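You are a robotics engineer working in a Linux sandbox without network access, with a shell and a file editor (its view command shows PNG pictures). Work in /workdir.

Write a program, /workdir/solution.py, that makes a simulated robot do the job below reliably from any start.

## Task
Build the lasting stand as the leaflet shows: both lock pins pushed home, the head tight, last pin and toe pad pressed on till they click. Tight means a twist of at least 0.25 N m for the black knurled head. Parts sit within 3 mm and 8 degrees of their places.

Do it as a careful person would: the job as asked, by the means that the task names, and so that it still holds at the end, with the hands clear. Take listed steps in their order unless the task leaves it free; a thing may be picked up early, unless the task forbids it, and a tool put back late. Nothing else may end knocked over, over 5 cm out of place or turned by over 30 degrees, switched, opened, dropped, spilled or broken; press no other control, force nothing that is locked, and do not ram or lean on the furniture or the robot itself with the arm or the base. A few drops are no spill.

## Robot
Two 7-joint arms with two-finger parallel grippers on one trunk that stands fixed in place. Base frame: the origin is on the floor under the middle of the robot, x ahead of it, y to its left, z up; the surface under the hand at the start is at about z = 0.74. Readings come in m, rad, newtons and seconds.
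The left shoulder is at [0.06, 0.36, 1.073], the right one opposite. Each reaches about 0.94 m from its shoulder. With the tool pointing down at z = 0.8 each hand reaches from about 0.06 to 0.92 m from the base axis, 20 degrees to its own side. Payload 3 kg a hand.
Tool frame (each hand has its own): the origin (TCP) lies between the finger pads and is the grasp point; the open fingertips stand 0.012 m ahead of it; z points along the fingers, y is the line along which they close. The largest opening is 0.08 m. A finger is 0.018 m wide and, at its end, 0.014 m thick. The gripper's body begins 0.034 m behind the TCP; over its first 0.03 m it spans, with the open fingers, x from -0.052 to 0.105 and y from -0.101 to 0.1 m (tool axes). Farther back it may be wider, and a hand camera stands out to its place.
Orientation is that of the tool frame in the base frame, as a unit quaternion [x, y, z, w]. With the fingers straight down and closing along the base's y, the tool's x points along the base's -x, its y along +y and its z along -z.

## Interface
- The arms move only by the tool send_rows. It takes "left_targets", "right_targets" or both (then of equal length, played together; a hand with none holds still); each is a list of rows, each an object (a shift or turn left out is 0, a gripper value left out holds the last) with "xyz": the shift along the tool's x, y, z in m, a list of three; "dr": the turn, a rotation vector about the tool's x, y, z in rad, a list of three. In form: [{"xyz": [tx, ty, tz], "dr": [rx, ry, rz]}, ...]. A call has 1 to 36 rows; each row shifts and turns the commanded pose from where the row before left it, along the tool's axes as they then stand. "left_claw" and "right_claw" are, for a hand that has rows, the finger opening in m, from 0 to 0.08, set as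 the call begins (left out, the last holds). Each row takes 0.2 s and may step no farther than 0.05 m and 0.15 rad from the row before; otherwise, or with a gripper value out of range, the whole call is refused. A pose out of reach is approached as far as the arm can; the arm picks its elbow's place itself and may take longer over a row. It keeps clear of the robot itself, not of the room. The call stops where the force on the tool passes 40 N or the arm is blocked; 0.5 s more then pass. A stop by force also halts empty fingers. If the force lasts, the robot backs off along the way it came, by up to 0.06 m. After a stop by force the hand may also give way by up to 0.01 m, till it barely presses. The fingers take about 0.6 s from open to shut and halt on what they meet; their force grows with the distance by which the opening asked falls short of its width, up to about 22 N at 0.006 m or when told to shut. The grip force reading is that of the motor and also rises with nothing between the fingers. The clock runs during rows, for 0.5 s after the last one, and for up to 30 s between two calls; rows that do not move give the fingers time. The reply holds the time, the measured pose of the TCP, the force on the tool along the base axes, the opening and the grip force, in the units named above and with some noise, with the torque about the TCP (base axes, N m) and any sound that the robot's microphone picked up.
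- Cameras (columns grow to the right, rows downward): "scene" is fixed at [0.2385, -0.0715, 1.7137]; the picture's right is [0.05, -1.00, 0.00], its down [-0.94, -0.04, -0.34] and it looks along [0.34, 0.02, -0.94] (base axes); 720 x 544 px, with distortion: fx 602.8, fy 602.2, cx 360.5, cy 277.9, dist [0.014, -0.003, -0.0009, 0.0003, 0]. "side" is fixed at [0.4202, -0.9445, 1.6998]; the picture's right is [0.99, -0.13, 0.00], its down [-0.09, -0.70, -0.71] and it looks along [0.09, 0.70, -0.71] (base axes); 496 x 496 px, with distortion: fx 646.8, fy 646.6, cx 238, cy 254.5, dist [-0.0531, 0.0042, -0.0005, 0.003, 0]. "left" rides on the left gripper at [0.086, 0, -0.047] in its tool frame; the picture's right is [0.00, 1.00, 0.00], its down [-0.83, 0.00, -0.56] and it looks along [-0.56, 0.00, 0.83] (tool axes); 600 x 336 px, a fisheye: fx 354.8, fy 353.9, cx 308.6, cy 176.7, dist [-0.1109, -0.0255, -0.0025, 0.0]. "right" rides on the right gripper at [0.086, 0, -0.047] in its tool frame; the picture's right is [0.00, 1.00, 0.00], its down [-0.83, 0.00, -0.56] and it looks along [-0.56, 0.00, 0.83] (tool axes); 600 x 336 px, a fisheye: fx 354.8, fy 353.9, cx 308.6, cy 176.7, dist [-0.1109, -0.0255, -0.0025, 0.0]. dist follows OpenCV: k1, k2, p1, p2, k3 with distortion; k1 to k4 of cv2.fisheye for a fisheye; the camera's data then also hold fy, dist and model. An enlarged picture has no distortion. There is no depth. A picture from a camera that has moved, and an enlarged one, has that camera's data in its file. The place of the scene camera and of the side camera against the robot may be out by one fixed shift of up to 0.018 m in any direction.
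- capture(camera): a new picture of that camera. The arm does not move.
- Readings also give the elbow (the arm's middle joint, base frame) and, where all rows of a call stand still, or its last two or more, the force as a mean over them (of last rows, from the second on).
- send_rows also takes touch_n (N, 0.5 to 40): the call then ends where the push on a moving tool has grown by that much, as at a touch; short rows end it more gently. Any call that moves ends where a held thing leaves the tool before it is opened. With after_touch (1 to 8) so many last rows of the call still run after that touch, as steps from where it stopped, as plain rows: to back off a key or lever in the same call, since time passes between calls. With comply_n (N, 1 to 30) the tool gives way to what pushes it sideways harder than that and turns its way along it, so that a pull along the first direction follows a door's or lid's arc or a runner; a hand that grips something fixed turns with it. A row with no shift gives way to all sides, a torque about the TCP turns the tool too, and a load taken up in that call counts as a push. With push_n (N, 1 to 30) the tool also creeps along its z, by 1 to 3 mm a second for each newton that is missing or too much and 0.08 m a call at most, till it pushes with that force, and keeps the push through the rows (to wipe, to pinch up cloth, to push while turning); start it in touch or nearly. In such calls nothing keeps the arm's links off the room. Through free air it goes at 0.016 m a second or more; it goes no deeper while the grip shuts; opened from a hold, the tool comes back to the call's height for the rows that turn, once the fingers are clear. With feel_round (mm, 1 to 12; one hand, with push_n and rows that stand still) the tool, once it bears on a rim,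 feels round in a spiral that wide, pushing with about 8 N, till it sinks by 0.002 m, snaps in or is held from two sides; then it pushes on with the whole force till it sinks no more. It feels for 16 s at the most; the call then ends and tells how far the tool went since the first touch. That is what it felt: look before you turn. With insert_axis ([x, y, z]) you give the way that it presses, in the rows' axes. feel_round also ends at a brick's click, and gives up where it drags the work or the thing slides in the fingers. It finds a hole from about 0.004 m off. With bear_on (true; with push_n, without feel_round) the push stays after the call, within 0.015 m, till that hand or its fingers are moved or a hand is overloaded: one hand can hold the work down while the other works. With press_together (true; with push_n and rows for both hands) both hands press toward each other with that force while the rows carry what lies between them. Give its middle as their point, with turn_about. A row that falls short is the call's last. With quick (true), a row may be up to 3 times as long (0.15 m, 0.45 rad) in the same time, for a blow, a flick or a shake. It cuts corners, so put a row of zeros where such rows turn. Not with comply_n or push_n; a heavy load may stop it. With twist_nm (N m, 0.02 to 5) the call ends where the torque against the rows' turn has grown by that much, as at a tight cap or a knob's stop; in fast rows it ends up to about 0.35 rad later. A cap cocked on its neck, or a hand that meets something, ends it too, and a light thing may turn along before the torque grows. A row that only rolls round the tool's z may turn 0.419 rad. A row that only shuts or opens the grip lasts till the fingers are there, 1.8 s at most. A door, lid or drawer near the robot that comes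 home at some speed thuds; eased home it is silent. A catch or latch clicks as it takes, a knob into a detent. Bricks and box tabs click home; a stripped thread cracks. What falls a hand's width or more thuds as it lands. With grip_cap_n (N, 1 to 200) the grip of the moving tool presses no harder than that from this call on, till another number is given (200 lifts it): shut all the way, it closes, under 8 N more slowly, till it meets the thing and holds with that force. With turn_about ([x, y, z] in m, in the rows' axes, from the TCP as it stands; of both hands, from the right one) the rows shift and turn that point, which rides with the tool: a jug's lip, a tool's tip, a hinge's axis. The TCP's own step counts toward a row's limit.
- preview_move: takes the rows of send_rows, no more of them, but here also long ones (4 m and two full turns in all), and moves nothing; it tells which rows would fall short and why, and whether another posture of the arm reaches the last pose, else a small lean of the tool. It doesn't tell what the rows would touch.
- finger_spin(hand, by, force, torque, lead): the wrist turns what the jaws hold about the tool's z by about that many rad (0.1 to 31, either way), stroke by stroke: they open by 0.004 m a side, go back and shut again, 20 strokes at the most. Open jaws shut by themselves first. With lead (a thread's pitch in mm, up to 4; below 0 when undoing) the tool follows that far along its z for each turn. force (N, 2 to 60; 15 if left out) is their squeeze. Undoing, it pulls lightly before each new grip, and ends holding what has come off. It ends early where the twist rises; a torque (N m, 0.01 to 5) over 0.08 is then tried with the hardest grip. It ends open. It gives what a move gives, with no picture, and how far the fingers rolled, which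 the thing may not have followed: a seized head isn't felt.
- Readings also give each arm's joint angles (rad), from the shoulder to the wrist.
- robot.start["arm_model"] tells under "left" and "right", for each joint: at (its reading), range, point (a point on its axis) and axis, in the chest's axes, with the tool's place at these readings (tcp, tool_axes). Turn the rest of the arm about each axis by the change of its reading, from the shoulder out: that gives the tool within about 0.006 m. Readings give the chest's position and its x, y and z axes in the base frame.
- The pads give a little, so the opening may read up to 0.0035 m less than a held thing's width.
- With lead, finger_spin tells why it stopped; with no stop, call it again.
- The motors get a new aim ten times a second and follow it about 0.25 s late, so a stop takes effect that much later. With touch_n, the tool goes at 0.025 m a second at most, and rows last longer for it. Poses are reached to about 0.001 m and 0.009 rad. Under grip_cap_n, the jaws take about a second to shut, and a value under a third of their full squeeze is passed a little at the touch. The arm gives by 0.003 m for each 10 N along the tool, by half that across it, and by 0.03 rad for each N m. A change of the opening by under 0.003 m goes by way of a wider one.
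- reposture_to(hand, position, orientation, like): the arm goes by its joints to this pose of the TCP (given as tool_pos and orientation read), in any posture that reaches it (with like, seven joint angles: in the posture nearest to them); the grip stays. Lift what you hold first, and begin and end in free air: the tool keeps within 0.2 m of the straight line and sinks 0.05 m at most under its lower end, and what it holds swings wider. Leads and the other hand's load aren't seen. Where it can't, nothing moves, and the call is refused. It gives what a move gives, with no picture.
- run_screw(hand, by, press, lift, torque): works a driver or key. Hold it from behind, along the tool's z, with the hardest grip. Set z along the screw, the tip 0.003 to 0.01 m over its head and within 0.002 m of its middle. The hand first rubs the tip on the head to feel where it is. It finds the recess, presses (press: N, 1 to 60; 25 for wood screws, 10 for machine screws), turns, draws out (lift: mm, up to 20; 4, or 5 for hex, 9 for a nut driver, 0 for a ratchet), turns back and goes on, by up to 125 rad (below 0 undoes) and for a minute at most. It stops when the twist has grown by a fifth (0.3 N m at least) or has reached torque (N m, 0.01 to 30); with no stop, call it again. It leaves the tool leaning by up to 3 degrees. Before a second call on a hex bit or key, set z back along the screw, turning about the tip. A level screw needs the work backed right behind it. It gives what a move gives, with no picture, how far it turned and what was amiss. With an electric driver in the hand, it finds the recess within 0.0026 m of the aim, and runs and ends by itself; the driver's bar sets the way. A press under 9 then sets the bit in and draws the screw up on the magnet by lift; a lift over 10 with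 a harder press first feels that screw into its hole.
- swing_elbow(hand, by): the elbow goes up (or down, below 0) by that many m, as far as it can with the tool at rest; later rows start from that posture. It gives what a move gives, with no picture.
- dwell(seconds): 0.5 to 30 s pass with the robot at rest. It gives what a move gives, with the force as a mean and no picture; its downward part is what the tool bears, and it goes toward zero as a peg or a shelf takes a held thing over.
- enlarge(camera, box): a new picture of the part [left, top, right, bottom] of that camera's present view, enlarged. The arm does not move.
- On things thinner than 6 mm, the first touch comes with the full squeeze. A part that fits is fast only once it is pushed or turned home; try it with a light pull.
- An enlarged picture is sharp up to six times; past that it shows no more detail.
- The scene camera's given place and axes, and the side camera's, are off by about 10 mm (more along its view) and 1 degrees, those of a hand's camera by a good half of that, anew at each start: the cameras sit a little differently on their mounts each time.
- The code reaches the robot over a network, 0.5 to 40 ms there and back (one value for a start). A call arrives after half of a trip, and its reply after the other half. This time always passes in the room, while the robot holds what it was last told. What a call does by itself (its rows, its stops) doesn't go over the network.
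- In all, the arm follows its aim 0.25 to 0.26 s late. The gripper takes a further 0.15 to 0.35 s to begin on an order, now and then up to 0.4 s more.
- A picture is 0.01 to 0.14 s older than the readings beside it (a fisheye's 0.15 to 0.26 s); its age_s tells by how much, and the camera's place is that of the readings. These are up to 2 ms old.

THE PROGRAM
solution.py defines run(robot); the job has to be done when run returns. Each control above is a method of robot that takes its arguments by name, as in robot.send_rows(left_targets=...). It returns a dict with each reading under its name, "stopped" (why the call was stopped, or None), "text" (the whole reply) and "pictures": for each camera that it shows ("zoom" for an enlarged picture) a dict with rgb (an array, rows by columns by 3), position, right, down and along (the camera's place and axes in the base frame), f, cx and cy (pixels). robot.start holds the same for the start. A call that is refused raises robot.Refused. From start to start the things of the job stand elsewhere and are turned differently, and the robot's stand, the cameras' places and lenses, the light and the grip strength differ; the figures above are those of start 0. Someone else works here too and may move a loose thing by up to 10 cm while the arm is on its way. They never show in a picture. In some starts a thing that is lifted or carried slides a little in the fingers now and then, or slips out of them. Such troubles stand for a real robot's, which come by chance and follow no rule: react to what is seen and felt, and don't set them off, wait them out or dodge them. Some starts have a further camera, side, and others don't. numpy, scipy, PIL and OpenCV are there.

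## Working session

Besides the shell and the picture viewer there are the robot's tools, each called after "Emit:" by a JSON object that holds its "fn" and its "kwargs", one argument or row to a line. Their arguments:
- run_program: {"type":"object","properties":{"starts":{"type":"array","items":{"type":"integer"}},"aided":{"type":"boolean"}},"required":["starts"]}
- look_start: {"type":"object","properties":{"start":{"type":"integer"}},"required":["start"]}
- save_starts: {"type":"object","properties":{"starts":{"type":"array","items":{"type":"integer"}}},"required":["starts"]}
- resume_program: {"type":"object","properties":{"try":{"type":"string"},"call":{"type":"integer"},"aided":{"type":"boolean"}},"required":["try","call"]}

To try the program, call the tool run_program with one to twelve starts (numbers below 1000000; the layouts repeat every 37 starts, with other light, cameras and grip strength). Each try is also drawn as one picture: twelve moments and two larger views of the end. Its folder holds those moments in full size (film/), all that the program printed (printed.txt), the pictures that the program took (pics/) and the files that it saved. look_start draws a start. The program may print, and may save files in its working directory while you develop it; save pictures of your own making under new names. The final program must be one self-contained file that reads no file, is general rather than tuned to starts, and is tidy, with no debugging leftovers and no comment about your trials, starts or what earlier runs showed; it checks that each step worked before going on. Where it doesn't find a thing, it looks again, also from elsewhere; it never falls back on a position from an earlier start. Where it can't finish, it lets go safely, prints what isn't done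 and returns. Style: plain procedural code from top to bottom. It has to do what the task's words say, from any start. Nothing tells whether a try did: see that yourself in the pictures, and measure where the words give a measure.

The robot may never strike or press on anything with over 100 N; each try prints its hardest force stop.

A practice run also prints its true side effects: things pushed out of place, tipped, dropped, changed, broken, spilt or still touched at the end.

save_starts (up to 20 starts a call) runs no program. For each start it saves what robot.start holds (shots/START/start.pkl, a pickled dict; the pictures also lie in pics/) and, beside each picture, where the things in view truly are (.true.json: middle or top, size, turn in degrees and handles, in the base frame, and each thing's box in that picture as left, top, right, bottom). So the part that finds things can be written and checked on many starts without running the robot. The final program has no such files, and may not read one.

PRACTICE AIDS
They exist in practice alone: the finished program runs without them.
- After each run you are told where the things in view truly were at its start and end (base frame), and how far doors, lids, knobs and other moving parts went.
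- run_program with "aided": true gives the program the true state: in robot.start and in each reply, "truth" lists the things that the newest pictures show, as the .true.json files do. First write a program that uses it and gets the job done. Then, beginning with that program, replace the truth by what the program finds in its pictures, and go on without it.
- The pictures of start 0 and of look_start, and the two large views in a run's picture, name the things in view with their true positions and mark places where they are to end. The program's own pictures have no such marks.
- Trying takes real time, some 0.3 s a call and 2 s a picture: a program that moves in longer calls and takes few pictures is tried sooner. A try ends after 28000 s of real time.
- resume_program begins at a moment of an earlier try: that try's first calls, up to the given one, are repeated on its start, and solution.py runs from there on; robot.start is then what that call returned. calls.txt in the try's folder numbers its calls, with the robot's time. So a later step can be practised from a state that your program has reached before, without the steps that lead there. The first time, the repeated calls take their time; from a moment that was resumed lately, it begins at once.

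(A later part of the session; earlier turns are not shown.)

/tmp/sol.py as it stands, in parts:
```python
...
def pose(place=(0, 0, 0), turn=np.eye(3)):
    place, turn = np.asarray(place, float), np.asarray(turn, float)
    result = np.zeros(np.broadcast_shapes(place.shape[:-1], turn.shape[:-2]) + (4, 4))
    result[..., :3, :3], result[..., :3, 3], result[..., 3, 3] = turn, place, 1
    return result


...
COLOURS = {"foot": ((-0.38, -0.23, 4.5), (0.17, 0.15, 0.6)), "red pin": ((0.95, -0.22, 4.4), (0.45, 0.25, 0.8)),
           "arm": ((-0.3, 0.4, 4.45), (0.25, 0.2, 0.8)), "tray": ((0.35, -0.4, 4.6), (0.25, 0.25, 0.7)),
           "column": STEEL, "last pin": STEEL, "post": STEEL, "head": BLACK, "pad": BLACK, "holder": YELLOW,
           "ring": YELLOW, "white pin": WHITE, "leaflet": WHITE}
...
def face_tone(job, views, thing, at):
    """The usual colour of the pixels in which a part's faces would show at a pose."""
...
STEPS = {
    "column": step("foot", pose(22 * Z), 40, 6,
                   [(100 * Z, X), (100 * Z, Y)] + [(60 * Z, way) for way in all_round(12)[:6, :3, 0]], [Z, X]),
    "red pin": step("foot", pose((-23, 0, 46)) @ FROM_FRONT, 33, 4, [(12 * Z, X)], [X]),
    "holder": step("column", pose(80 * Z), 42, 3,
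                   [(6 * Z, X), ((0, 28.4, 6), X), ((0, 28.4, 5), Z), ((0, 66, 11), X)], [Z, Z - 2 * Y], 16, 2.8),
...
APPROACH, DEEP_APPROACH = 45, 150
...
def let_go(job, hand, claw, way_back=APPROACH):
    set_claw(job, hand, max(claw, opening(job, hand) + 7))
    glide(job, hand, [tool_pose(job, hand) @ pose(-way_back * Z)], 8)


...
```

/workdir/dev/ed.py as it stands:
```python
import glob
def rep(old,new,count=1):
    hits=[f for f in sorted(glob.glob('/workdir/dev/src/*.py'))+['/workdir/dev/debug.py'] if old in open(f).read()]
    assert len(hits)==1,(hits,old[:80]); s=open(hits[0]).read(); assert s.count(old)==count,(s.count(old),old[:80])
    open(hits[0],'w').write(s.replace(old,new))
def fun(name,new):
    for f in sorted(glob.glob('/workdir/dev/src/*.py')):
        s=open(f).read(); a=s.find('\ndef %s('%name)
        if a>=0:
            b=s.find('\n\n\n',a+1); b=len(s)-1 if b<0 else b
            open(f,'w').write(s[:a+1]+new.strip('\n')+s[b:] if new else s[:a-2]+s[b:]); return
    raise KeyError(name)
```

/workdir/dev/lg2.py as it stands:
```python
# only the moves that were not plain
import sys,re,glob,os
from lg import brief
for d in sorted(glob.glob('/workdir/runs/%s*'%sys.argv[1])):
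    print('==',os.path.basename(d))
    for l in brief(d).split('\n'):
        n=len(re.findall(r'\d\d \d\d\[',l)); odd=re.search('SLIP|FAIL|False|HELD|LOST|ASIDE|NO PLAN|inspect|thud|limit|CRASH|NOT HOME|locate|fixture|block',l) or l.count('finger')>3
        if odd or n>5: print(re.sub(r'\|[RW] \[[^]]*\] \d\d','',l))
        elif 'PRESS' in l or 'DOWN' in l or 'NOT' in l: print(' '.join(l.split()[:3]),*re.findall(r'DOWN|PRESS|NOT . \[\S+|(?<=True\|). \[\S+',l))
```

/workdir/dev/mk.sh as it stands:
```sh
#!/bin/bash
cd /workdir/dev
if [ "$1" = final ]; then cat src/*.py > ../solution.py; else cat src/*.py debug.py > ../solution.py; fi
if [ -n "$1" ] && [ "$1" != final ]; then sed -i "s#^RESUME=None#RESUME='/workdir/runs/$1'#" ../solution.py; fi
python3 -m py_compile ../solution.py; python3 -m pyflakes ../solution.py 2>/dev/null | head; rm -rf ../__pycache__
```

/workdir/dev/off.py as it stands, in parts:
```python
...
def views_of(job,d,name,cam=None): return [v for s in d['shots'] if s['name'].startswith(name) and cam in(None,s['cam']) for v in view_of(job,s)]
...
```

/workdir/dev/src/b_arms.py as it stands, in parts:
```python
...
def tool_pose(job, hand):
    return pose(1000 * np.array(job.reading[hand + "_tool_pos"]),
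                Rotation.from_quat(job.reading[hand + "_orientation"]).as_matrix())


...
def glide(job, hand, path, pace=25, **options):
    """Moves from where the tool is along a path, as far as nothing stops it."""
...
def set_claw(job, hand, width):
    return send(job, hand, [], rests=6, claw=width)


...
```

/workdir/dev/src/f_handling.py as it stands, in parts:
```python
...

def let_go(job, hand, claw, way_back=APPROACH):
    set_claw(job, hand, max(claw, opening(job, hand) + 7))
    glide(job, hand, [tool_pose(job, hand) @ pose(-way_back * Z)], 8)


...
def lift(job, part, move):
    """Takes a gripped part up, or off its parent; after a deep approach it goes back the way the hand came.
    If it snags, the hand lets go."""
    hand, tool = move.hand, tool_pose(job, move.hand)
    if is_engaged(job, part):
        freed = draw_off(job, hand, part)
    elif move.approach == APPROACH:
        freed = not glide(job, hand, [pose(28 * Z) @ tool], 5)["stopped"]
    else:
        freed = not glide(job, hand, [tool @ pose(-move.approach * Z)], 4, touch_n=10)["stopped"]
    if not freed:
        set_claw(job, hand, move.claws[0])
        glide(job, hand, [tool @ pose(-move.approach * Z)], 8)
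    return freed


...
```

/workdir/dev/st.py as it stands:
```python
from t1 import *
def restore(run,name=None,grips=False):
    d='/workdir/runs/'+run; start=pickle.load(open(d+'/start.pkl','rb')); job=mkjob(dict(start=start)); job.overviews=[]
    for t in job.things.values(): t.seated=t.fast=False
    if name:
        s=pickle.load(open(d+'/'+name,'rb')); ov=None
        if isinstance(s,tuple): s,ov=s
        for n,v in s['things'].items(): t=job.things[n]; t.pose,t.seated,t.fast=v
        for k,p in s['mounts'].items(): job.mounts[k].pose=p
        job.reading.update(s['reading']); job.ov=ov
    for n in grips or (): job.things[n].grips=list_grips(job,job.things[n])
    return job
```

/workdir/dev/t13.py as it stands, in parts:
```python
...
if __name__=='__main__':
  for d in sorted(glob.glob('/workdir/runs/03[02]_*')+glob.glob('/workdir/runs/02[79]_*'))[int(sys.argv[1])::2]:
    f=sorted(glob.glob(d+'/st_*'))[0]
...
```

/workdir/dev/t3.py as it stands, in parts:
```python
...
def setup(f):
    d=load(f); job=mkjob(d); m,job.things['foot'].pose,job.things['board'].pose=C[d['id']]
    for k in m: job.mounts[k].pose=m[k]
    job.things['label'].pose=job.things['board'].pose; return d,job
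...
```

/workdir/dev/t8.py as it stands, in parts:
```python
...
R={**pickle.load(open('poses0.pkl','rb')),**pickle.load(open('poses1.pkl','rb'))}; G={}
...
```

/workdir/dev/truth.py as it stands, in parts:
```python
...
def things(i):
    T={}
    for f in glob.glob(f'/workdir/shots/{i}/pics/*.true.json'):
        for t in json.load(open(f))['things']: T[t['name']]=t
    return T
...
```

```bash
cd /workdir/dev && export OMP_NUM_THREADS=1 OPENBLAS_NUM_THREADS=1; python3 - <<'E'
import sys; sys.path.insert(0,'/workdir/dev')
from ed import *
rep('''def let_go(job, hand, claw, way_back=APPROACH):''','''def let_go(job, hand, claw, way_back=APPROACH):''')
rep('''    if not freed:
        set_claw(job, hand, move.claws[0])
        glide(job, hand, [tool @ pose(-move.approach * Z)], 8)
''','''    if not freed:
        let_go(job, hand, move.claws[0], move.approach + min((inv(tool) @ tool_pose(job, hand))[2, 3], 0))
''')
E
./mk.sh; cat > /tmp/a.py <<'E'
import sys; sys.path.insert(0,'/workdir/dev')
from t8 import *
np.set_printoptions(precision=2,suppress=True)
A={}
for f in SETS:
    d,job=setup(f); V=views_of(job,d,'tile')
    for (i,n),p in R.items():
        if i==d['id'] and n!='foot': job.things[n].pose=p
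    for n in STEPS:
        t=job.things[n]; A.setdefault(n,[]).append(face_tone(job,V,t,t.pose))
for n,a in A.items():
    a=np.array(a); u,s=np.array(COLOURS[n]); print(n,a.min(0),a.max(0),'d',norm((a-u)/s,axis=1).max().round(2))
E
python3 /tmp/a.py; (python3 t13.py 0 > /tmp/o0 2>&1 &) ; sed -i "s#glob.glob('/workdir/runs/03\[02\]_\*')+glob.glob('/workdir/runs/02\[79\]_\*')#glob.glob('/workdir/runs/03[034]_*')#" t13.py; sleep 1; pkill -f t13.py;  (timeout 500 python3 t13.py 0 > /tmp/o0 2>&1 &  timeout 500 python3 t13.py 1 > /tmp/o1 2>&1; wait); cat /tmp/o0 /tmp/o1
```

```text
column [-0.04 -0.16  4.43] [ 0.11 -0.01  4.82] d 1.02
red pin [ 0.73 -0.22  4.3 ] [ 0.93 -0.08  4.82] d 0.81
holder [ 0.19 -1.16  4.13] [ 0.29 -0.94  4.57] d 0.61
ring [ 0.19 -0.84  4.11] [ 0.3  -0.63  4.73] d 0.83
arm [-0.4   0.32  4.22] [-0.27  0.46  4.85] d 0.59
head [-0.07 -0.08  3.65] [0.07 0.01 4.23] d 0.87
last pin [ 0.03 -0.17  4.48] [ 0.16 -0.06  4.96] d 0.74
post [ 0.01 -0.19  4.48] [ 0.15 -0.06  5.01] d 0.79
white pin [ 0.01 -0.14  4.94] [ 0.1  -0.02  5.42] d 0.65
pad [ 0.   -0.15  3.69] [ 0.14 -0.02  4.56] d 1.35
030_start118 co re EARLY head r10>10 ho ri ar+ he la po wh pa early 63s
030_start123 EARLY ring r0>0 co re ho ri ar he la po wh pa early 44s
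030_start137 EARLY ring l-20>-20 EARLY head r15>45 co re ho ri ar he la po wh pa early 97s
033_start112 EARLY head r5>5 co re ho ri ar he la po wh pa early 43s
033_start122 co re EARLY pad r-20>-20 ho ri ar he+ la po wh pa early 61s
033_start125 co re ho ri ar he la po wh pa early 31s
030_start121 co re ho ri ar he+ la po wh pa early 58s
030_start126 EARLY head l1>0 co re ho+ ri ar he la po wh pa early 55s
030_start145 EARLY ring l-5>-5 co re ho ri ar he++ la po wh pa early 49s
033_start119 co re ho ri ar he la po wh pa early 53s
033_start124 co re ho+ ri ar he la po wh pa early 42s
033_start127 co re ho ri ar he la po wh pa early 39s
033_start142 EARLY head l10>10 co re+ ho ri ar he la po wh pa early 40s
```

```bash
cd /workdir/dev && export OMP_NUM_THREADS=1 OPENBLAS_NUM_THREADS=1; sed -i "s#03\[034\]_#034_#" t13.py; (timeout 560 python3 t13.py 0 > /tmp/o0 2>&1 &  timeout 560 python3 t13.py 1 > /tmp/o1 2>&1; wait); cat /tmp/o0 /tmp/o1; python3 lg.py 034_start132 390 700 | cut -c1-900 | tail -3; python3 lg.py 034_start134 40 140 | cut -c1-500
```

```text
034_start128 EARLY head r29>30 co re ho ri ar he la po wh pa early 44s
034_start131 co re ho ri ar he la po wh pa early 42s
034_start134 EARLY pad r4>35 co re ho ri ar he la po wh pa early 49s
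034_start139 co re ho ri ar he la po wh pa early 48s
034_start143 co re ho ri ar he+ la po wh pa early 55s
034_start130 co re EARLY head l-10>-10 ho ri ar he la po wh pa early 45s
034_start132 co re ho ri ar he la po wh pa early 39s
034_start135 EARLY pad r-0>0 co re ho ri ar+ he la po wh pa early 66s
034_start140 co re EARLYRESCUE pad r-20>-20 ho ri ar+ he la po wh pa early 70s
034_start147 co re ho+ ri ar he la po wh pa early 46s
396 head right [-0 0 19] w37 1>-1:86 71[18.5 1.6 0.8]|85 71[8.6 1.1 0.7]|87 70[8.4 0.7 0.3]|r 4.00 |84 75[5.3 0.2 0.4]|r sank|85 75[-0.1 1.7 1]|finger r None op 57.6 19.20|finger r None op 57.6 15.71|finger r TIGHT op 57.6 3.53|HOME head [1 1.5 1.2] 85|R [1.2 1.6 3.2] 82|inspect last pin 54 [68 -345 38]|inspect last pin 57 [69 -345 36]|inspect last pin 16 [-6 -393 -5]|inspect last pin 00 [288 -282 -5]|inspect last pin 14 [-195 -30 -2]|inspect last pin 33 [216 -123 1]|inspect last pin 03 [-150 -465 -5]|locate last pin [66 -345 37] z[-0 0 1] 00|
625 last pin right [0 0.3 36] w10 -4>-4:81 84[22.1 4.1 1.5]|86 83[12.8 0.2 0.5]|r 5.00 |85 81[6.5 0.1 0.2]|r 19 None snap|82 83[0.1 0.1 0.9]|HOME last pin [0 0.1 0.9] 89|R [1.3 1.8 3.5] 82|
682 post left [0 0 68] w14 1>-1:
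== 034_start134 
49 pad right DOWN [-6.9 0 18.8] w56 4>35:r SLIP|travel False right [209.1 2.5 31.8] joints [0.5 0.8 -0.1 1.6 -0.2 0.7 -2] dev [-0.7 0.2 0.4 -0.6 0.3 0 -1.1]|LOST pad|inspect pad 59 [88 -138 59]|
132 column left [-0 0 109] w18 -0>0:
```

Emit:
{"fn": "run_program", "kwargs": {
  "starts": [128,135,140,148,150,151,152,153,154,155]
}}

```text
start 128: the program ran to its end; ended at 900 s after 624 calls; force stops 0; side effects: none; picture: runs/036_start128/film.png
truly, at the start (base frame, m): steel column middle [0.696, 0.381, 0.823], turned 125.0 degrees; red lock pin middle [0.575, -0.07, 0.765], turned -90.0 degrees; yellow tack holder middle [0.593, 0.441, 0.765], turned 11.0 degrees; brass height ring middle [0.609, 0.298, 0.76], turned -101.0 degrees; blue toe arm middle [0.514, 0.062, 0.775], turned -57.0 degrees; square toe post middle [0.74, -0.08, 0.801], turned -90.0 degrees; white lock pin middle [0.57, -0.14, 0.765], turned -90.0 degrees; black knurled head middle [0.826, -0.004, 0.756], turned 173.0 degrees; steel last pin middle [0.74, -0.18, 0.792], turned -90.0 degrees; rubber toe pad middle [0.672, -0.227, 0.763], turned -140.0 degrees; green cast foot middle [0.675, 0.121, 0.785], turned -90.0 degrees; black heel top piece middle [0.757, -0.307, 0.759], turned 0.0 degrees; stand kit board middle [0.655, 0.12, 0.759], turned -90.0 degrees; orange heel lift middle [0.753, -0.388, 0.758], turned 0.0 degrees; left-foot cork filler middle [0.864, -0.306, 0.757], turned 0.0 degrees
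truly, at the end (base frame, m): steel column middle [0.676, 0.165, 0.846], turned -90.0 degrees; red lock pin middle [0.656, 0.166, 0.8], turned -90.0 degrees; yellow tack holder middle [0.676, 0.201, 0.868], turned -90.0 degrees; brass height ring middle [0.676, 0.165, 0.872], turned 0.0 degrees; blue toe arm middle [0.675, 0.091, 0.898], turned -91.0 degrees; square toe post middle [0.673, 0.013, 0.928], turned -91.0 degrees; white lock pin middle [0.654, 0.014, 0.902], turned -90.0 degrees; black knurled head middle [0.676, 0.163, 0.916], turned 2.0 degrees; steel last pin middle [0.676, 0.162, 0.95], turned -83.0 degrees; rubber toe pad middle [0.674, 0.012, 0.977], turned -92.0 degrees; orange heel lift middle [0.753, -0.388, 0.758], turned 0.0 degrees; black heel top piece middle [0.757, -0.307, 0.759], turned 0.0 degrees
The stand is built.

start 135: the program ran to its end; ended at 921 s after 663 calls; force stops 0; side effects: none; picture: runs/036_start135/film.png
truly, at the start (base frame, m): steel column middle [0.547, 0.25, 0.823], turned -26.0 degrees; red lock pin middle [0.525, -0.17, 0.765], turned -90.0 degrees; yellow tack holder middle [0.552, 0.368, 0.765], turned -15.0 degrees; brass height ring middle [0.716, 0.338, 0.76], turned -136.0 degrees; blue toe arm middle [0.424, 0.109, 0.761], turned 95.0 degrees; square toe post middle [0.69, -0.18, 0.801], turned -90.0 degrees; white lock pin middle [0.52, -0.24, 0.765], turned -90.0 degrees; black knurled head middle [0.522, 0.007, 0.77], turned -63.0 degrees; steel last pin middle [0.69, -0.28, 0.792], turned -90.0 degrees; rubber toe pad middle [0.749, -0.169, 0.763], turned 171.0 degrees; green cast foot middle [0.625, 0.021, 0.785], turned -90.0 degrees; stand kit board middle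 [0.605, 0.02, 0.759], turned -90.0 degrees; stand leaflet middle [0.936, 0.164, 0.873], turned -83.0 degrees
truly, at the end (base frame, m): steel column middle [0.625, 0.064, 0.846], turned -90.0 degrees; red lock pin middle [0.606, 0.066, 0.799], turned -91.0 degrees; yellow tack holder middle [0.626, 0.101, 0.868], turned -90.0 degrees; brass height ring middle [0.625, 0.063, 0.872], turned -86.0 degrees; blue toe arm middle [0.624, -0.01, 0.898], turned -91.0 degrees; square toe post middle [0.623, -0.087, 0.928], turned -91.0 degrees; white lock pin middle [0.605, -0.086, 0.902], turned -91.0 degrees; black knurled head middle [0.625, 0.063, 0.916], turned -108.0 degrees; steel last pin middle [0.625, 0.062, 0.95], turned -108.0 degrees; rubber toe pad middle [0.623, -0.088, 0.977], turned 90.0 degrees; orange heel lift middle [0.703, -0.488, 0.758], turned 0.0 degrees; black heel top piece middle [0.707, -0.407, 0.759], turned 0.0 degrees
The stand is built.

start 140: the program ran to its end; ended at 1037 s after 611 calls; force stops 0; side effects: none; picture: runs/036_start140/film.png
truly, at the start (base frame, m): steel column middle [0.666, 0.15, 0.823], turned -102.0 degrees; red lock pin middle [0.675, -0.22, 0.765], turned -90.0 degrees; yellow tack holder middle [0.621, 0.248, 0.765], turned 87.0 degrees; brass height ring middle [0.851, 0.317, 0.76], turned -19.0 degrees; blue toe arm middle [0.653, -0.033, 0.775], turned -90.0 degrees; square toe post middle [0.84, -0.23, 0.801], turned -90.0 degrees; white lock pin middle [0.67, -0.29, 0.765], turned -90.0 degrees; black knurled head middle [0.568, -0.087, 0.756], turned -1.0 degrees; steel last pin middle [0.84, -0.33, 0.792], turned -90.0 degrees; rubber toe pad middle [0.889, -0.185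, 0.763], turned 77.0 degrees; stand kit board middle [0.755, -0.03, 0.759], turned -90.0 degrees; black heel top piece middle [0.858, -0.457, 0.759], turned 0.0 degrees; green cast foot middle [0.775, -0.029, 0.785], turned -90.0 degrees; orange heel lift middle [0.853, -0.538, 0.758], turned 0.0 degrees
truly, at the end (base frame, m): steel column middle [0.775, 0.014, 0.846], turned 90.0 degrees; red lock pin middle [0.755, 0.015, 0.799], turned -89.0 degrees; yellow tack holder middle [0.775, 0.051, 0.868], turned -90.0 degrees; brass height ring middle [0.775, 0.013, 0.872], turned -84.0 degrees; blue toe arm middle [0.774, -0.06, 0.898], turned -91.0 degrees; square toe post middle [0.772, -0.138, 0.928], turned 88.0 degrees; white lock pin middle [0.754, -0.136, 0.902], turned -91.0 degrees; black knurled head middle [0.775, 0.013, 0.916], turned -111.0 degrees; steel last pin middle [0.775, 0.012, 0.95], turned -94.0 degrees; rubber toe pad middle [0.889, -0.189, 0.763], turned 120.0 degrees
Not done: pad

start 148: the program ran to its end; ended at 908 s after 654 calls; force stops 0; side effects: none; picture: runs/036_start148/film.png
truly, at the start (base frame, m): steel column middle [0.467, 0.146, 0.823], turned 48.0 degrees; red lock pin middle [0.525, -0.22, 0.765], turned -90.0 degrees; yellow tack holder middle [0.601, 0.175, 0.765], turned 82.0 degrees; brass height ring middle [0.472, 0.282, 0.76], turned -149.0 degrees; blue toe arm middle [0.474, -0.007, 0.775], turned -74.0 degrees; square toe post middle [0.69, -0.23, 0.801], turned -90.0 degrees; white lock pin middle [0.52, -0.29, 0.765], turned -90.0 degrees; black knurled head middle [0.628, -0.218, 0.77], turned -131.0 degrees; steel last pin middle [0.69, -0.33, 0.792], turned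 -90.0 degrees; rubber toe pad middle [0.55, -0.376, 0.763], turned 124.0 degrees; black heel top piece middle [0.708, -0.457, 0.759], turned 0.0 degrees; orange heel lift middle [0.703, -0.538, 0.758], turned 0.0 degrees; left-foot cork filler middle [0.814, -0.456, 0.757], turned 0.0 degrees; green cast foot middle [0.625, -0.029, 0.785], turned -90.0 degrees; cream heel lift middle [0.783, -0.538, 0.758], turned 0.0 degrees; stand kit board middle [0.605, -0.03, 0.759], turned -90.0 degrees
truly, at the end (base frame, m): steel column middle [0.625, 0.014, 0.846], turned 90.0 degrees; red lock pin middle [0.606, 0.015, 0.799], turned -91.0 degrees; yellow tack holder middle [0.626, 0.051, 0.868], turned -90.0 degrees; brass height ring middle [0.625, 0.013, 0.872], turned -136.0 degrees; blue toe arm middle [0.624, -0.06, 0.898], turned -91.0 degrees; square toe post middle [0.622, -0.138, 0.928], turned -91.0 degrees; white lock pin middle [0.604, -0.137, 0.902], turned -92.0 degrees; black knurled head middle [0.625, 0.013, 0.916], turned -66.0 degrees; steel last pin middle [0.625, 0.012, 0.95], turned -29.0 degrees; rubber toe pad middle [0.622, -0.139, 0.977], turned 89.0 degrees; orange heel lift middle [0.703, -0.538, 0.758], turned 0.0 degrees; black heel top piece middle [0.708, -0.457, 0.759], turned 0.0 degrees
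The stand is built.

start 150: the program ran to its end; ended at 995 s after 704 calls; force stops 0; side effects: none; picture: runs/036_start150/film.png
truly, at the start (base frame, m): steel column middle [0.561, 0.004, 0.823], turned -6.0 degrees; red lock pin middle [0.575, -0.22, 0.765], turned -90.0 degrees; yellow tack holder middle [0.539, 0.162, 0.765], turned 14.0 degrees; brass height ring middle [0.558, 0.084, 0.76], turned -85.0 degrees; blue toe arm middle [0.79, -0.179, 0.775], turned -87.0 degrees; square toe post middle [0.74, -0.23, 0.801], turned -90.0 degrees; white lock pin middle [0.57, -0.29, 0.765], turned -90.0 degrees; black knurled head middle [0.482, -0.125, 0.756], turned 175.0 degrees; steel last pin middle [0.74, -0.33, 0.792], turned -90.0 degrees; rubber toe pad middle [0.668, -0.279, 0.763], turned 132.0 degrees; green cast foot middle [0.675, -0.029, 0.785], turned -90.0 degrees; stand kit board middle [0.655, -0.03, 0.759], turned -90.0 degrees
truly, at the end (base frame, m): steel column middle [0.677, 0.016, 0.846], turned 89.0 degrees; red lock pin middle [0.657, 0.017, 0.799], turned -95.0 degrees; yellow tack holder middle [0.678, 0.052, 0.868], turned -91.0 degrees; brass height ring middle [0.677, 0.015, 0.872], turned -78.0 degrees; blue toe arm middle [0.676, -0.058, 0.898], turned -91.0 degrees; square toe post middle [0.674, -0.136, 0.928], turned -91.0 degrees; white lock pin middle [0.656, -0.135, 0.902], turned -91.0 degrees; black knurled head middle [0.677, 0.014, 0.916], turned 72.0 degrees; steel last pin middle [0.677, 0.014, 0.95], turned -95.0 degrees; rubber toe pad middle [0.674, -0.137, 0.977], turned 90.0 degrees; orange heel lift middle [0.753, -0.538, 0.758], turned 0.0 degrees; black heel top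 piece middle [0.757, -0.457, 0.759], turned 0.0 degrees
The stand is built.

start 151: the program ran to its end; ended at 1115 s after 712 calls; force stops 0; side effects: none; picture: runs/036_start151/film.png
truly, at the start (base frame, m): steel column middle [0.652, 0.122, 0.823], turned -78.0 degrees; red lock pin middle [0.475, -0.22, 0.765], turned -90.0 degrees; yellow tack holder middle [0.425, 0.206, 0.765], turned 50.0 degrees; brass height ring middle [0.554, 0.305, 0.76], turned 119.0 degrees; blue toe arm middle [0.374, -0.002, 0.761], turned 94.0 degrees; square toe post middle [0.64, -0.23, 0.801], turned -90.0 degrees; white lock pin middle [0.47, -0.29, 0.765], turned -90.0 degrees; black knurled head middle [0.684, -0.221, 0.77], turned 168.0 degrees; steel last pin middle [0.64, -0.33, 0.792], turned -90.0 degrees; rubber toe pad middle [0.572, -0.284, 0.763], turned -147.0 degrees; green cast foot middle [0.575, -0.029, 0.785], turned -90.0 degrees; stand kit board middle [0.555, -0.03, 0.759], turned -90.0 degrees; black heel top piece middle [0.657, -0.457, 0.759], turned 0.0 degrees; stand leaflet middle [0.849, 0.088, 0.873], turned -84.0 degrees; left-foot cork filler middle [0.763, -0.457, 0.757], turned 0.0 degrees; orange heel lift middle [0.653, -0.538, 0.758], turned 0.0 degrees
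truly, at the end (base frame, m): steel column middle [0.575, 0.014, 0.846], turned -90.0 degrees; red lock pin middle [0.555, 0.015, 0.799], turned -91.0 degrees; yellow tack holder middle [0.575, 0.05, 0.868], turned -90.0 degrees; brass height ring middle [0.575, 0.013, 0.872], turned 83.0 degrees; blue toe arm middle [0.573, -0.06, 0.898], turned -91.0 degrees; square toe post middle [0.571, -0.137, 0.928], turned -92.0 degrees; white lock pin middle [0.553, -0.137, 0.902], turned -89.0 degrees; black knurled head middle [0.574, 0.012, 0.916], turned -38.0 degrees; steel last pin middle [0.574, 0.012, 0.95], turned -3.0 degrees; rubber toe pad middle [0.571, -0.138, 0.977], turned -92.0 degrees; black heel top piece middle [0.657, -0.457, 0.759], turned 0.0 degrees; orange heel lift middle [0.653, -0.538, 0.758], turned 0.0 degrees; cream heel lift middle [0.733, -0.538, 0.758], turned 0.0 degrees; left-foot cork filler middle [0.763, -0.457, 0.757], turned 0.0 degrees
The stand is built.

start 152: the program ran to its end; ended at 962 s after 666 calls; force stops 0; side effects: none; picture: runs/036_start152/film.png
truly, at the start (base frame, m): steel column middle [0.633, 0.23, 0.823], turned -98.0 degrees; red lock pin middle [0.625, -0.12, 0.765], turned -90.0 degrees; yellow tack holder middle [0.644, 0.393, 0.765], turned 46.0 degrees; brass height ring middle [0.564, 0.289, 0.76], turned -164.0 degrees; blue toe arm middle [0.561, 0.057, 0.775], turned -76.0 degrees; square toe post middle [0.79, -0.13, 0.801], turned -90.0 degrees; white lock pin middle [0.62, -0.19, 0.765], turned -90.0 degrees; black knurled head middle [0.567, -0.27, 0.77], turned 46.0 degrees; steel last pin middle [0.79, -0.23, 0.792], turned -90.0 degrees; rubber toe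 pad middle [0.877, -0.271, 0.756], turned 38.0 degrees; green cast foot middle [0.725, 0.071, 0.785], turned -90.0 degrees; stand kit board middle [0.705, 0.07, 0.759], turned -90.0 degrees; black heel top piece middle [0.807, -0.357, 0.759], turned 0.0 degrees; orange heel lift middle [0.803, -0.438, 0.758], turned 0.0 degrees
truly, at the end (base frame, m): steel column middle [0.725, 0.114, 0.846], turned -90.0 degrees; red lock pin middle [0.706, 0.116, 0.799], turned -91.0 degrees; yellow tack holder middle [0.725, 0.151, 0.868], turned -90.0 degrees; brass height ring middle [0.725, 0.113, 0.872], turned -125.0 degrees; blue toe arm middle [0.724, 0.04, 0.898], turned -91.0 degrees; square toe post middle [0.723, -0.038, 0.928], turned 89.0 degrees; white lock pin middle [0.705, -0.036, 0.902], turned -91.0 degrees; black knurled head middle [0.725, 0.113, 0.916], turned -86.0 degrees; steel last pin middle [0.725, 0.112, 0.95], turned -145.0 degrees; rubber toe pad middle [0.723, -0.039, 0.977], turned 89.0 degrees
The stand is built.

start 153: the program ran to its end; ended at 845 s after 579 calls; force stops 0; side effects: none; picture: runs/036_start153/film.png
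truly, at the start (base frame, m): steel column middle [0.603, 0.279, 0.823], turned 94.0 degrees; red lock pin middle [0.525, -0.27, 0.765], turned -90.0 degrees; yellow tack holder middle [0.549, 0.164, 0.765], turned -19.0 degrees; brass height ring middle [0.725, 0.128, 0.76], turned -173.0 degrees; blue toe arm middle [0.444, -0.017, 0.773], turned 106.0 degrees; square toe post middle [0.69, -0.28, 0.801], turned -90.0 degrees; white lock pin middle [0.52, -0.34, 0.765], turned -90.0 degrees; black knurled head middle [0.623, -0.475, 0.756], turned -6.0 degrees; steel last pin middle [0.69, -0.38, 0.792], turned -90.0 degrees; rubber toe pad middle [0.767, -0.396, 0.759], turned -121.0 degrees; green cast foot middle [0.625, -0.079, 0.785], turned -90.0 degrees; stand kit board middle [0.605, -0.08, 0.759], turned -90.0 degrees
truly, at the end (base frame, m): steel column middle [0.625, -0.036, 0.846], turned 90.0 degrees; red lock pin middle [0.606, -0.034, 0.799], turned -91.0 degrees; yellow tack holder middle [0.625, 0.001, 0.868], turned -90.0 degrees; brass height ring middle [0.626, -0.037, 0.872], turned 78.0 degrees; blue toe arm middle [0.624, -0.11, 0.898], turned -91.0 degrees; square toe post middle [0.622, -0.187, 0.928], turned 89.0 degrees; white lock pin middle [0.603, -0.187, 0.902], turned -92.0 degrees; black knurled head middle [0.625, -0.037, 0.916], turned 22.0 degrees; steel last pin middle [0.626, -0.038, 0.95], turned -28.0 degrees; rubber toe pad middle [0.622, -0.188, 0.977], turned -90.0 degrees; black heel top piece middle [0.689, -0.509, 0.759], turned 3.0 degrees; orange heel lift middle [0.688, -0.59, 0.758], turned 3.0 degrees; cream heel lift middle [0.768, -0.587, 0.758], turned 3.0 degrees
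The stand is built.

start 154: the program ran to its end; ended at 965 s after 648 calls; force stops 0; side effects: none; picture: runs/036_start154/film.png
truly, at the start (base frame, m): steel column middle [0.833, 0.141, 0.823], turned 66.0 degrees; red lock pin middle [0.625, -0.07, 0.765], turned -90.0 degrees; yellow tack holder middle [0.644, 0.303, 0.765], turned -60.0 degrees; brass height ring middle [0.827, 0.499, 0.753], turned 161.0 degrees; blue toe arm middle [0.511, 0.017, 0.759], turned -86.0 degrees; square toe post middle [0.79, -0.08, 0.801], turned -90.0 degrees; white lock pin middle [0.62, -0.14, 0.765], turned -90.0 degrees; black knurled head middle [0.825, 0.057, 0.77], turned -97.0 degrees; steel last pin middle [0.79, -0.18, 0.792], turned -90.0 degrees; rubber toe pad middle [0.864, -0.176, 0.76], turned 100.0 degrees; black heel top piece middle [0.807, -0.307, 0.759], turned 0.0 degrees; orange heel lift middle [0.803, -0.388, 0.758], turned 0.0 degrees; green cast foot middle [0.725, 0.121, 0.785], turned -90.0 degrees; left-foot cork filler middle [0.913, -0.307, 0.757], turned 0.0 degrees; stand kit board middle [0.705, 0.12, 0.759], turned -90.0 degrees; cream heel lift middle [0.883, -0.388, 0.758], turned 0.0 degrees
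truly, at the end (base frame, m): steel column middle [0.725, 0.164, 0.846], turned 90.0 degrees; red lock pin middle [0.705, 0.165, 0.799], turned -91.0 degrees; yellow tack holder middle [0.726, 0.2, 0.868], turned -91.0 degrees; brass height ring middle [0.725, 0.163, 0.872], turned -59.0 degrees; blue toe arm middle [0.725, 0.09, 0.898], turned -91.0 degrees; square toe post middle [0.724, 0.013, 0.928], turned -90.0 degrees; white lock pin middle [0.705, 0.013, 0.902], turned -89.0 degrees; black knurled head middle [0.725, 0.162, 0.916], turned 178.0 degrees; steel last pin middle [0.725, 0.162, 0.95], turned -104.0 degrees; rubber toe pad middle [0.724, 0.011, 0.977], turned 91.0 degrees
The stand is built.

start 155: the program ran to its end; ended at 908 s after 601 calls; force stops 0; side effects: none; picture: runs/036_start155/film.png
truly, at the start (base frame, m): steel column middle [0.825, 0.33, 0.823], turned -11.0 degrees; red lock pin middle [0.625, -0.17, 0.765], turned -90.0 degrees; yellow tack holder middle [0.603, 0.233, 0.765], turned 111.0 degrees; brass height ring middle [0.716, 0.397, 0.753], turned -81.0 degrees; blue toe arm middle [0.603, 0.017, 0.775], turned -90.0 degrees; square toe post middle [0.79, -0.18, 0.801], turned -90.0 degrees; white lock pin middle [0.62, -0.24, 0.765], turned -90.0 degrees; black knurled head middle [0.767, -0.128, 0.77], turned -18.0 degrees; steel last pin middle [0.79, -0.28, 0.792], turned -90.0 degrees; rubber toe pad middle [0.875, -0.285, 0.757], turned 75.0 degrees; green cast foot middle [0.725, 0.021, 0.785], turned -90.0 degrees; stand kit board middle [0.705, 0.02, 0.759], turned -90.0 degrees
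truly, at the end (base frame, m): steel column middle [0.725, 0.064, 0.846], turned -90.0 degrees; red lock pin middle [0.705, 0.066, 0.799], turned -91.0 degrees; yellow tack holder middle [0.726, 0.101, 0.868], turned -90.0 degrees; brass height ring middle [0.725, 0.063, 0.872], turned 54.0 degrees; blue toe arm middle [0.725, -0.01, 0.898], turned -91.0 degrees; square toe post middle [0.724, -0.087, 0.928], turned -91.0 degrees; white lock pin middle [0.705, -0.087, 0.902], turned -89.0 degrees; black knurled head middle [0.726, 0.063, 0.916], turned -27.0 degrees; steel last pin middle [0.726, 0.062, 0.95], turned -52.0 degrees; rubber toe pad middle [0.724, -0.088, 0.977], turned 89.0 degrees
The stand is built.
```

```bash
cd /workdir/dev; cp -r src src_036; python3 lg2.py 036 | cut -c1-420; grep -E "pad" ../runs/036_start140/log.txt | cut -c1-120;  python3 lg.py 034_start140 210 320 | cut -c1-200
```

```text
== 036_start128
48 head right DOWN
245 holder left [-0 29.2 15] w24 5>5:l 6 |pick False 60 op 40.10 gf 10|
775 white pin NOT R [1.9 NOT R [1.9
825 red pin PRESS R [0.8
== 036_start135
48 pad right DOWN
185 red pin left [0 -5.3 20.8] w22 -30>-30:82 80[45.8 5.1 4.9]|82 81[36.9 0.7 0.1]|l 4.00 |80 81[30.6 0.3 0.3]|l None|76 82[0.7 0.1 1.2]|l the arm was blocked|travel False left [24.1 -102.9 -52.4] joints [-1.9 0.4 1.5 2.3 -2.9 -0.6 1.5] dev [-1.3 0.6 1.6 -0.1 -3.4 -1.8 3.7]|
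334 ring left [0 0 15] w40 0>-1:pick False 11 op 56.00 gf 00|inspect ring 24 [92 274 16]|
401 arm right DOWN
814 white pin left [0 -6.9 17.8] w22 40>40:75 92[37.4 1.4 1.6]|82 93[25.3 2.4 0.5]|84 93[26.2 0.4 0.3]|l 2.00 |83 92[20.5 0.9 0.3]|82 91[15 0.4 0.2]|l 2.20 |76 90[0.9 0.3 0.5]|
== 036_start140
206 pad right DOWN
267 pad right DOWN [-0 -5.3 17.3] w36 -20>-20:r 6 |pick False 80 op 52.10 gf 10|
306 pad right DOWN
352 holder left [0 29.4 18] w24 -5>-5:travel False left [0.9 -0.2 0.2] joints [-0 0.5 0.2 2.1 -0.4 0.6 2] dev [-0.3 0 0.3 -0 -0.3 0 0.2]|pick False 77 op 39.80 gf 00|
928 white pin DOWN
963 white pin NOT W [5.1 NOT W [5
1010 white pin left [7.8 0 16.5] w22 35>30:l 2 |PRESS True|NO PLAN pad|NO PLAN pad|
== 036_start148
48 head left DOWN
743 white pin NOT W [6.5 NOT W [6.5
787 white pin PRESS W [1
817 pad right [-0 0 15] w30 0>2:r SLIP|
844 pad right [0 0 15] w30 0>2:pick False 79 op 45.60 gf 00|
== 036_start150
210 holder right [0 29.2 15] w24 5>5:pick False 11 op 39.90 gf 10|inspect holder 48 [-133 148 12]|
312 ring left [0 -0 15] w40 -0>-0:l SLIP|travel False left [-61.6 34.2 -25.9] joints [0.1 0.5 0.4 1.9 -0.3 0.8 0.1] dev [-0.4 -0.1 0.4 0.3 -0.3 -0.2 0]|inspect ring 26 [-62 34 154]|
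388 arm right [0 -34.5 24.9] w22 10>10:76 78[50.3 0.2 2.1]|85 80[32.7 4 18.7]|80 78[44.5 4.9 18.5]|SLIDE FAILED arm|63 off|r 3 |PUT ASIDE arm|
459 arm left [0 -37.3 14.4] w22 5>5:74 70[52.7 1.1 0.7]|74 73[23.2 0.1 0.5]|l 2.00 |74 74[17.7 0.5 0.5]|l 2.33 |l 2.33 |l 2.33 |l 2.33 |l 2.33 |l 2.33 |l 2.33 |l 2.33 |l 2.33 |l 2.33 |l 2.33 |l 2.33 |75 74[17.7 1.2 1.1]|l 2.67 |75 69[6.7 1.4 3.9]|l 3.00 |75 72[1.7 1.5 0.4]|HOME arm [1.6 0.3 3.3] 65|NOT R [4.4 1.5 3.5] 82|NOT R [4.4 1.6 3.6] 83|
558 red pin PRESS R [1
== 036_start151
302 arm right DOWN
417 head right [0 0 19] w37 -1>-0:r SLIP|travel False right [69.5 -149.8 -59.2] joints [0.1 0.5 0.2 1.9 -0.2 0.7 0] dev [-0.5 0.1 0.2 0.1 -0.2 -0.1 0.9]|inspect head 18 [69 -151 132]|
447 head right DOWN
499 head right DOWN [0 3 16.3] w37 4>5:r SLIP thud|travel False right [0.4 -1.7 73.8] joints [0.5 0.5 0.4 2 -0.3 0.8 -0.5] dev [-0.4 -0.1 0.4 0 -0.3 0.1 0.7]|LOST head|
538 head right DOWN
581 head right DOWN
631 head right [-0 0 19] w37 -1>-0:85 43[19.1 2.5 0.7]|84 50[8.5 1 0.1]|85 53[8.3 0.2 0]|r 4.00 |84 55[6.2 0.9 0.2]|r sank|84 70[0.2 1.1 0.3]|finger r None op 57.6 17.63|finger r None op 57.6 16.06|finger r None op 56.8 12.57|finger r TIGHT op 57.2 1.90|HOME head [0.2 1.2 0.1] 86|
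== 036_start152
153 red pin DOWN
448 head right DOWN
830 white pin NOT W [2.5 NOT W [2.5
877 white pin PRESS W [1
== 036_start153
723 white pin NOT W [8.4 NOT W [8.4
772 white pin PRESS W [1.1
== 036_start154
48 head left DOWN
188 red pin DOWN
401 arm left DOWN
468 arm left [0 -37.5 17.4] w22 5>5:pick False 15 op 38.50 gf 20|inspect arm 34 [-128 167 23]|
== 036_start155
193 head right DOWN
765 white pin right [0 -11.5 22.9] w22 25>25:84 93[34.9 1.3 0.7]|85 92[26.9 0.2 0.3]|r 2.00 |83 92[21 1.1 0.2]|r 2.10 |r 2.10 |r 2.10 |83 90[16.9 0.2 0.2]|r 2.20 |80 91[10.1 0.4 0.4]|r 2.30 |75 90[5.9 0.6 0.5]|NOT W [5.8 1.4 5.4] 74|NOT W [5.9 1.4 5.3] 75|
830 white pin PRESS W [1.1
   48 locate pad [ 114 -201   10] z[ 0. -0.  1.] 0.80
  206 PLAN pad right DOWN [ 0.4 -5.1 17.2] w44 -20>-20 [16. 16.]
  267 locate pad [ 114 -204    9] z[ 0. -0.  1.] 0.84
  267 PLAN pad right DOWN [-0.  -5.3 17.3] w36 -20>-20 [16. 16.]
  306 locate pad [ 114 -204    9] z[-0.  0.  1.] 0.85
  306 PLAN pad right DOWN [-0.1 -5.3 17.3] w36 -20>-20 [16. 16.]
  352 locate pad [ 114 -205    9] z[ 0. -0.  1.] 0.81
 1034 locate pad [ 114 -206    8] z[0. 0. 1.] 0.85
 1034 NO PLAN pad
 1034 NO PLAN pad
== 034_start140 R [1 1 2.6] 84|
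213 pad right DOWN [1.7 -4.8 17.2] w51 -20>-20:r 10 |
274 pad right DOWN [-0 -0.6 22] w30 -20>-20:73 off|r 3 |
```

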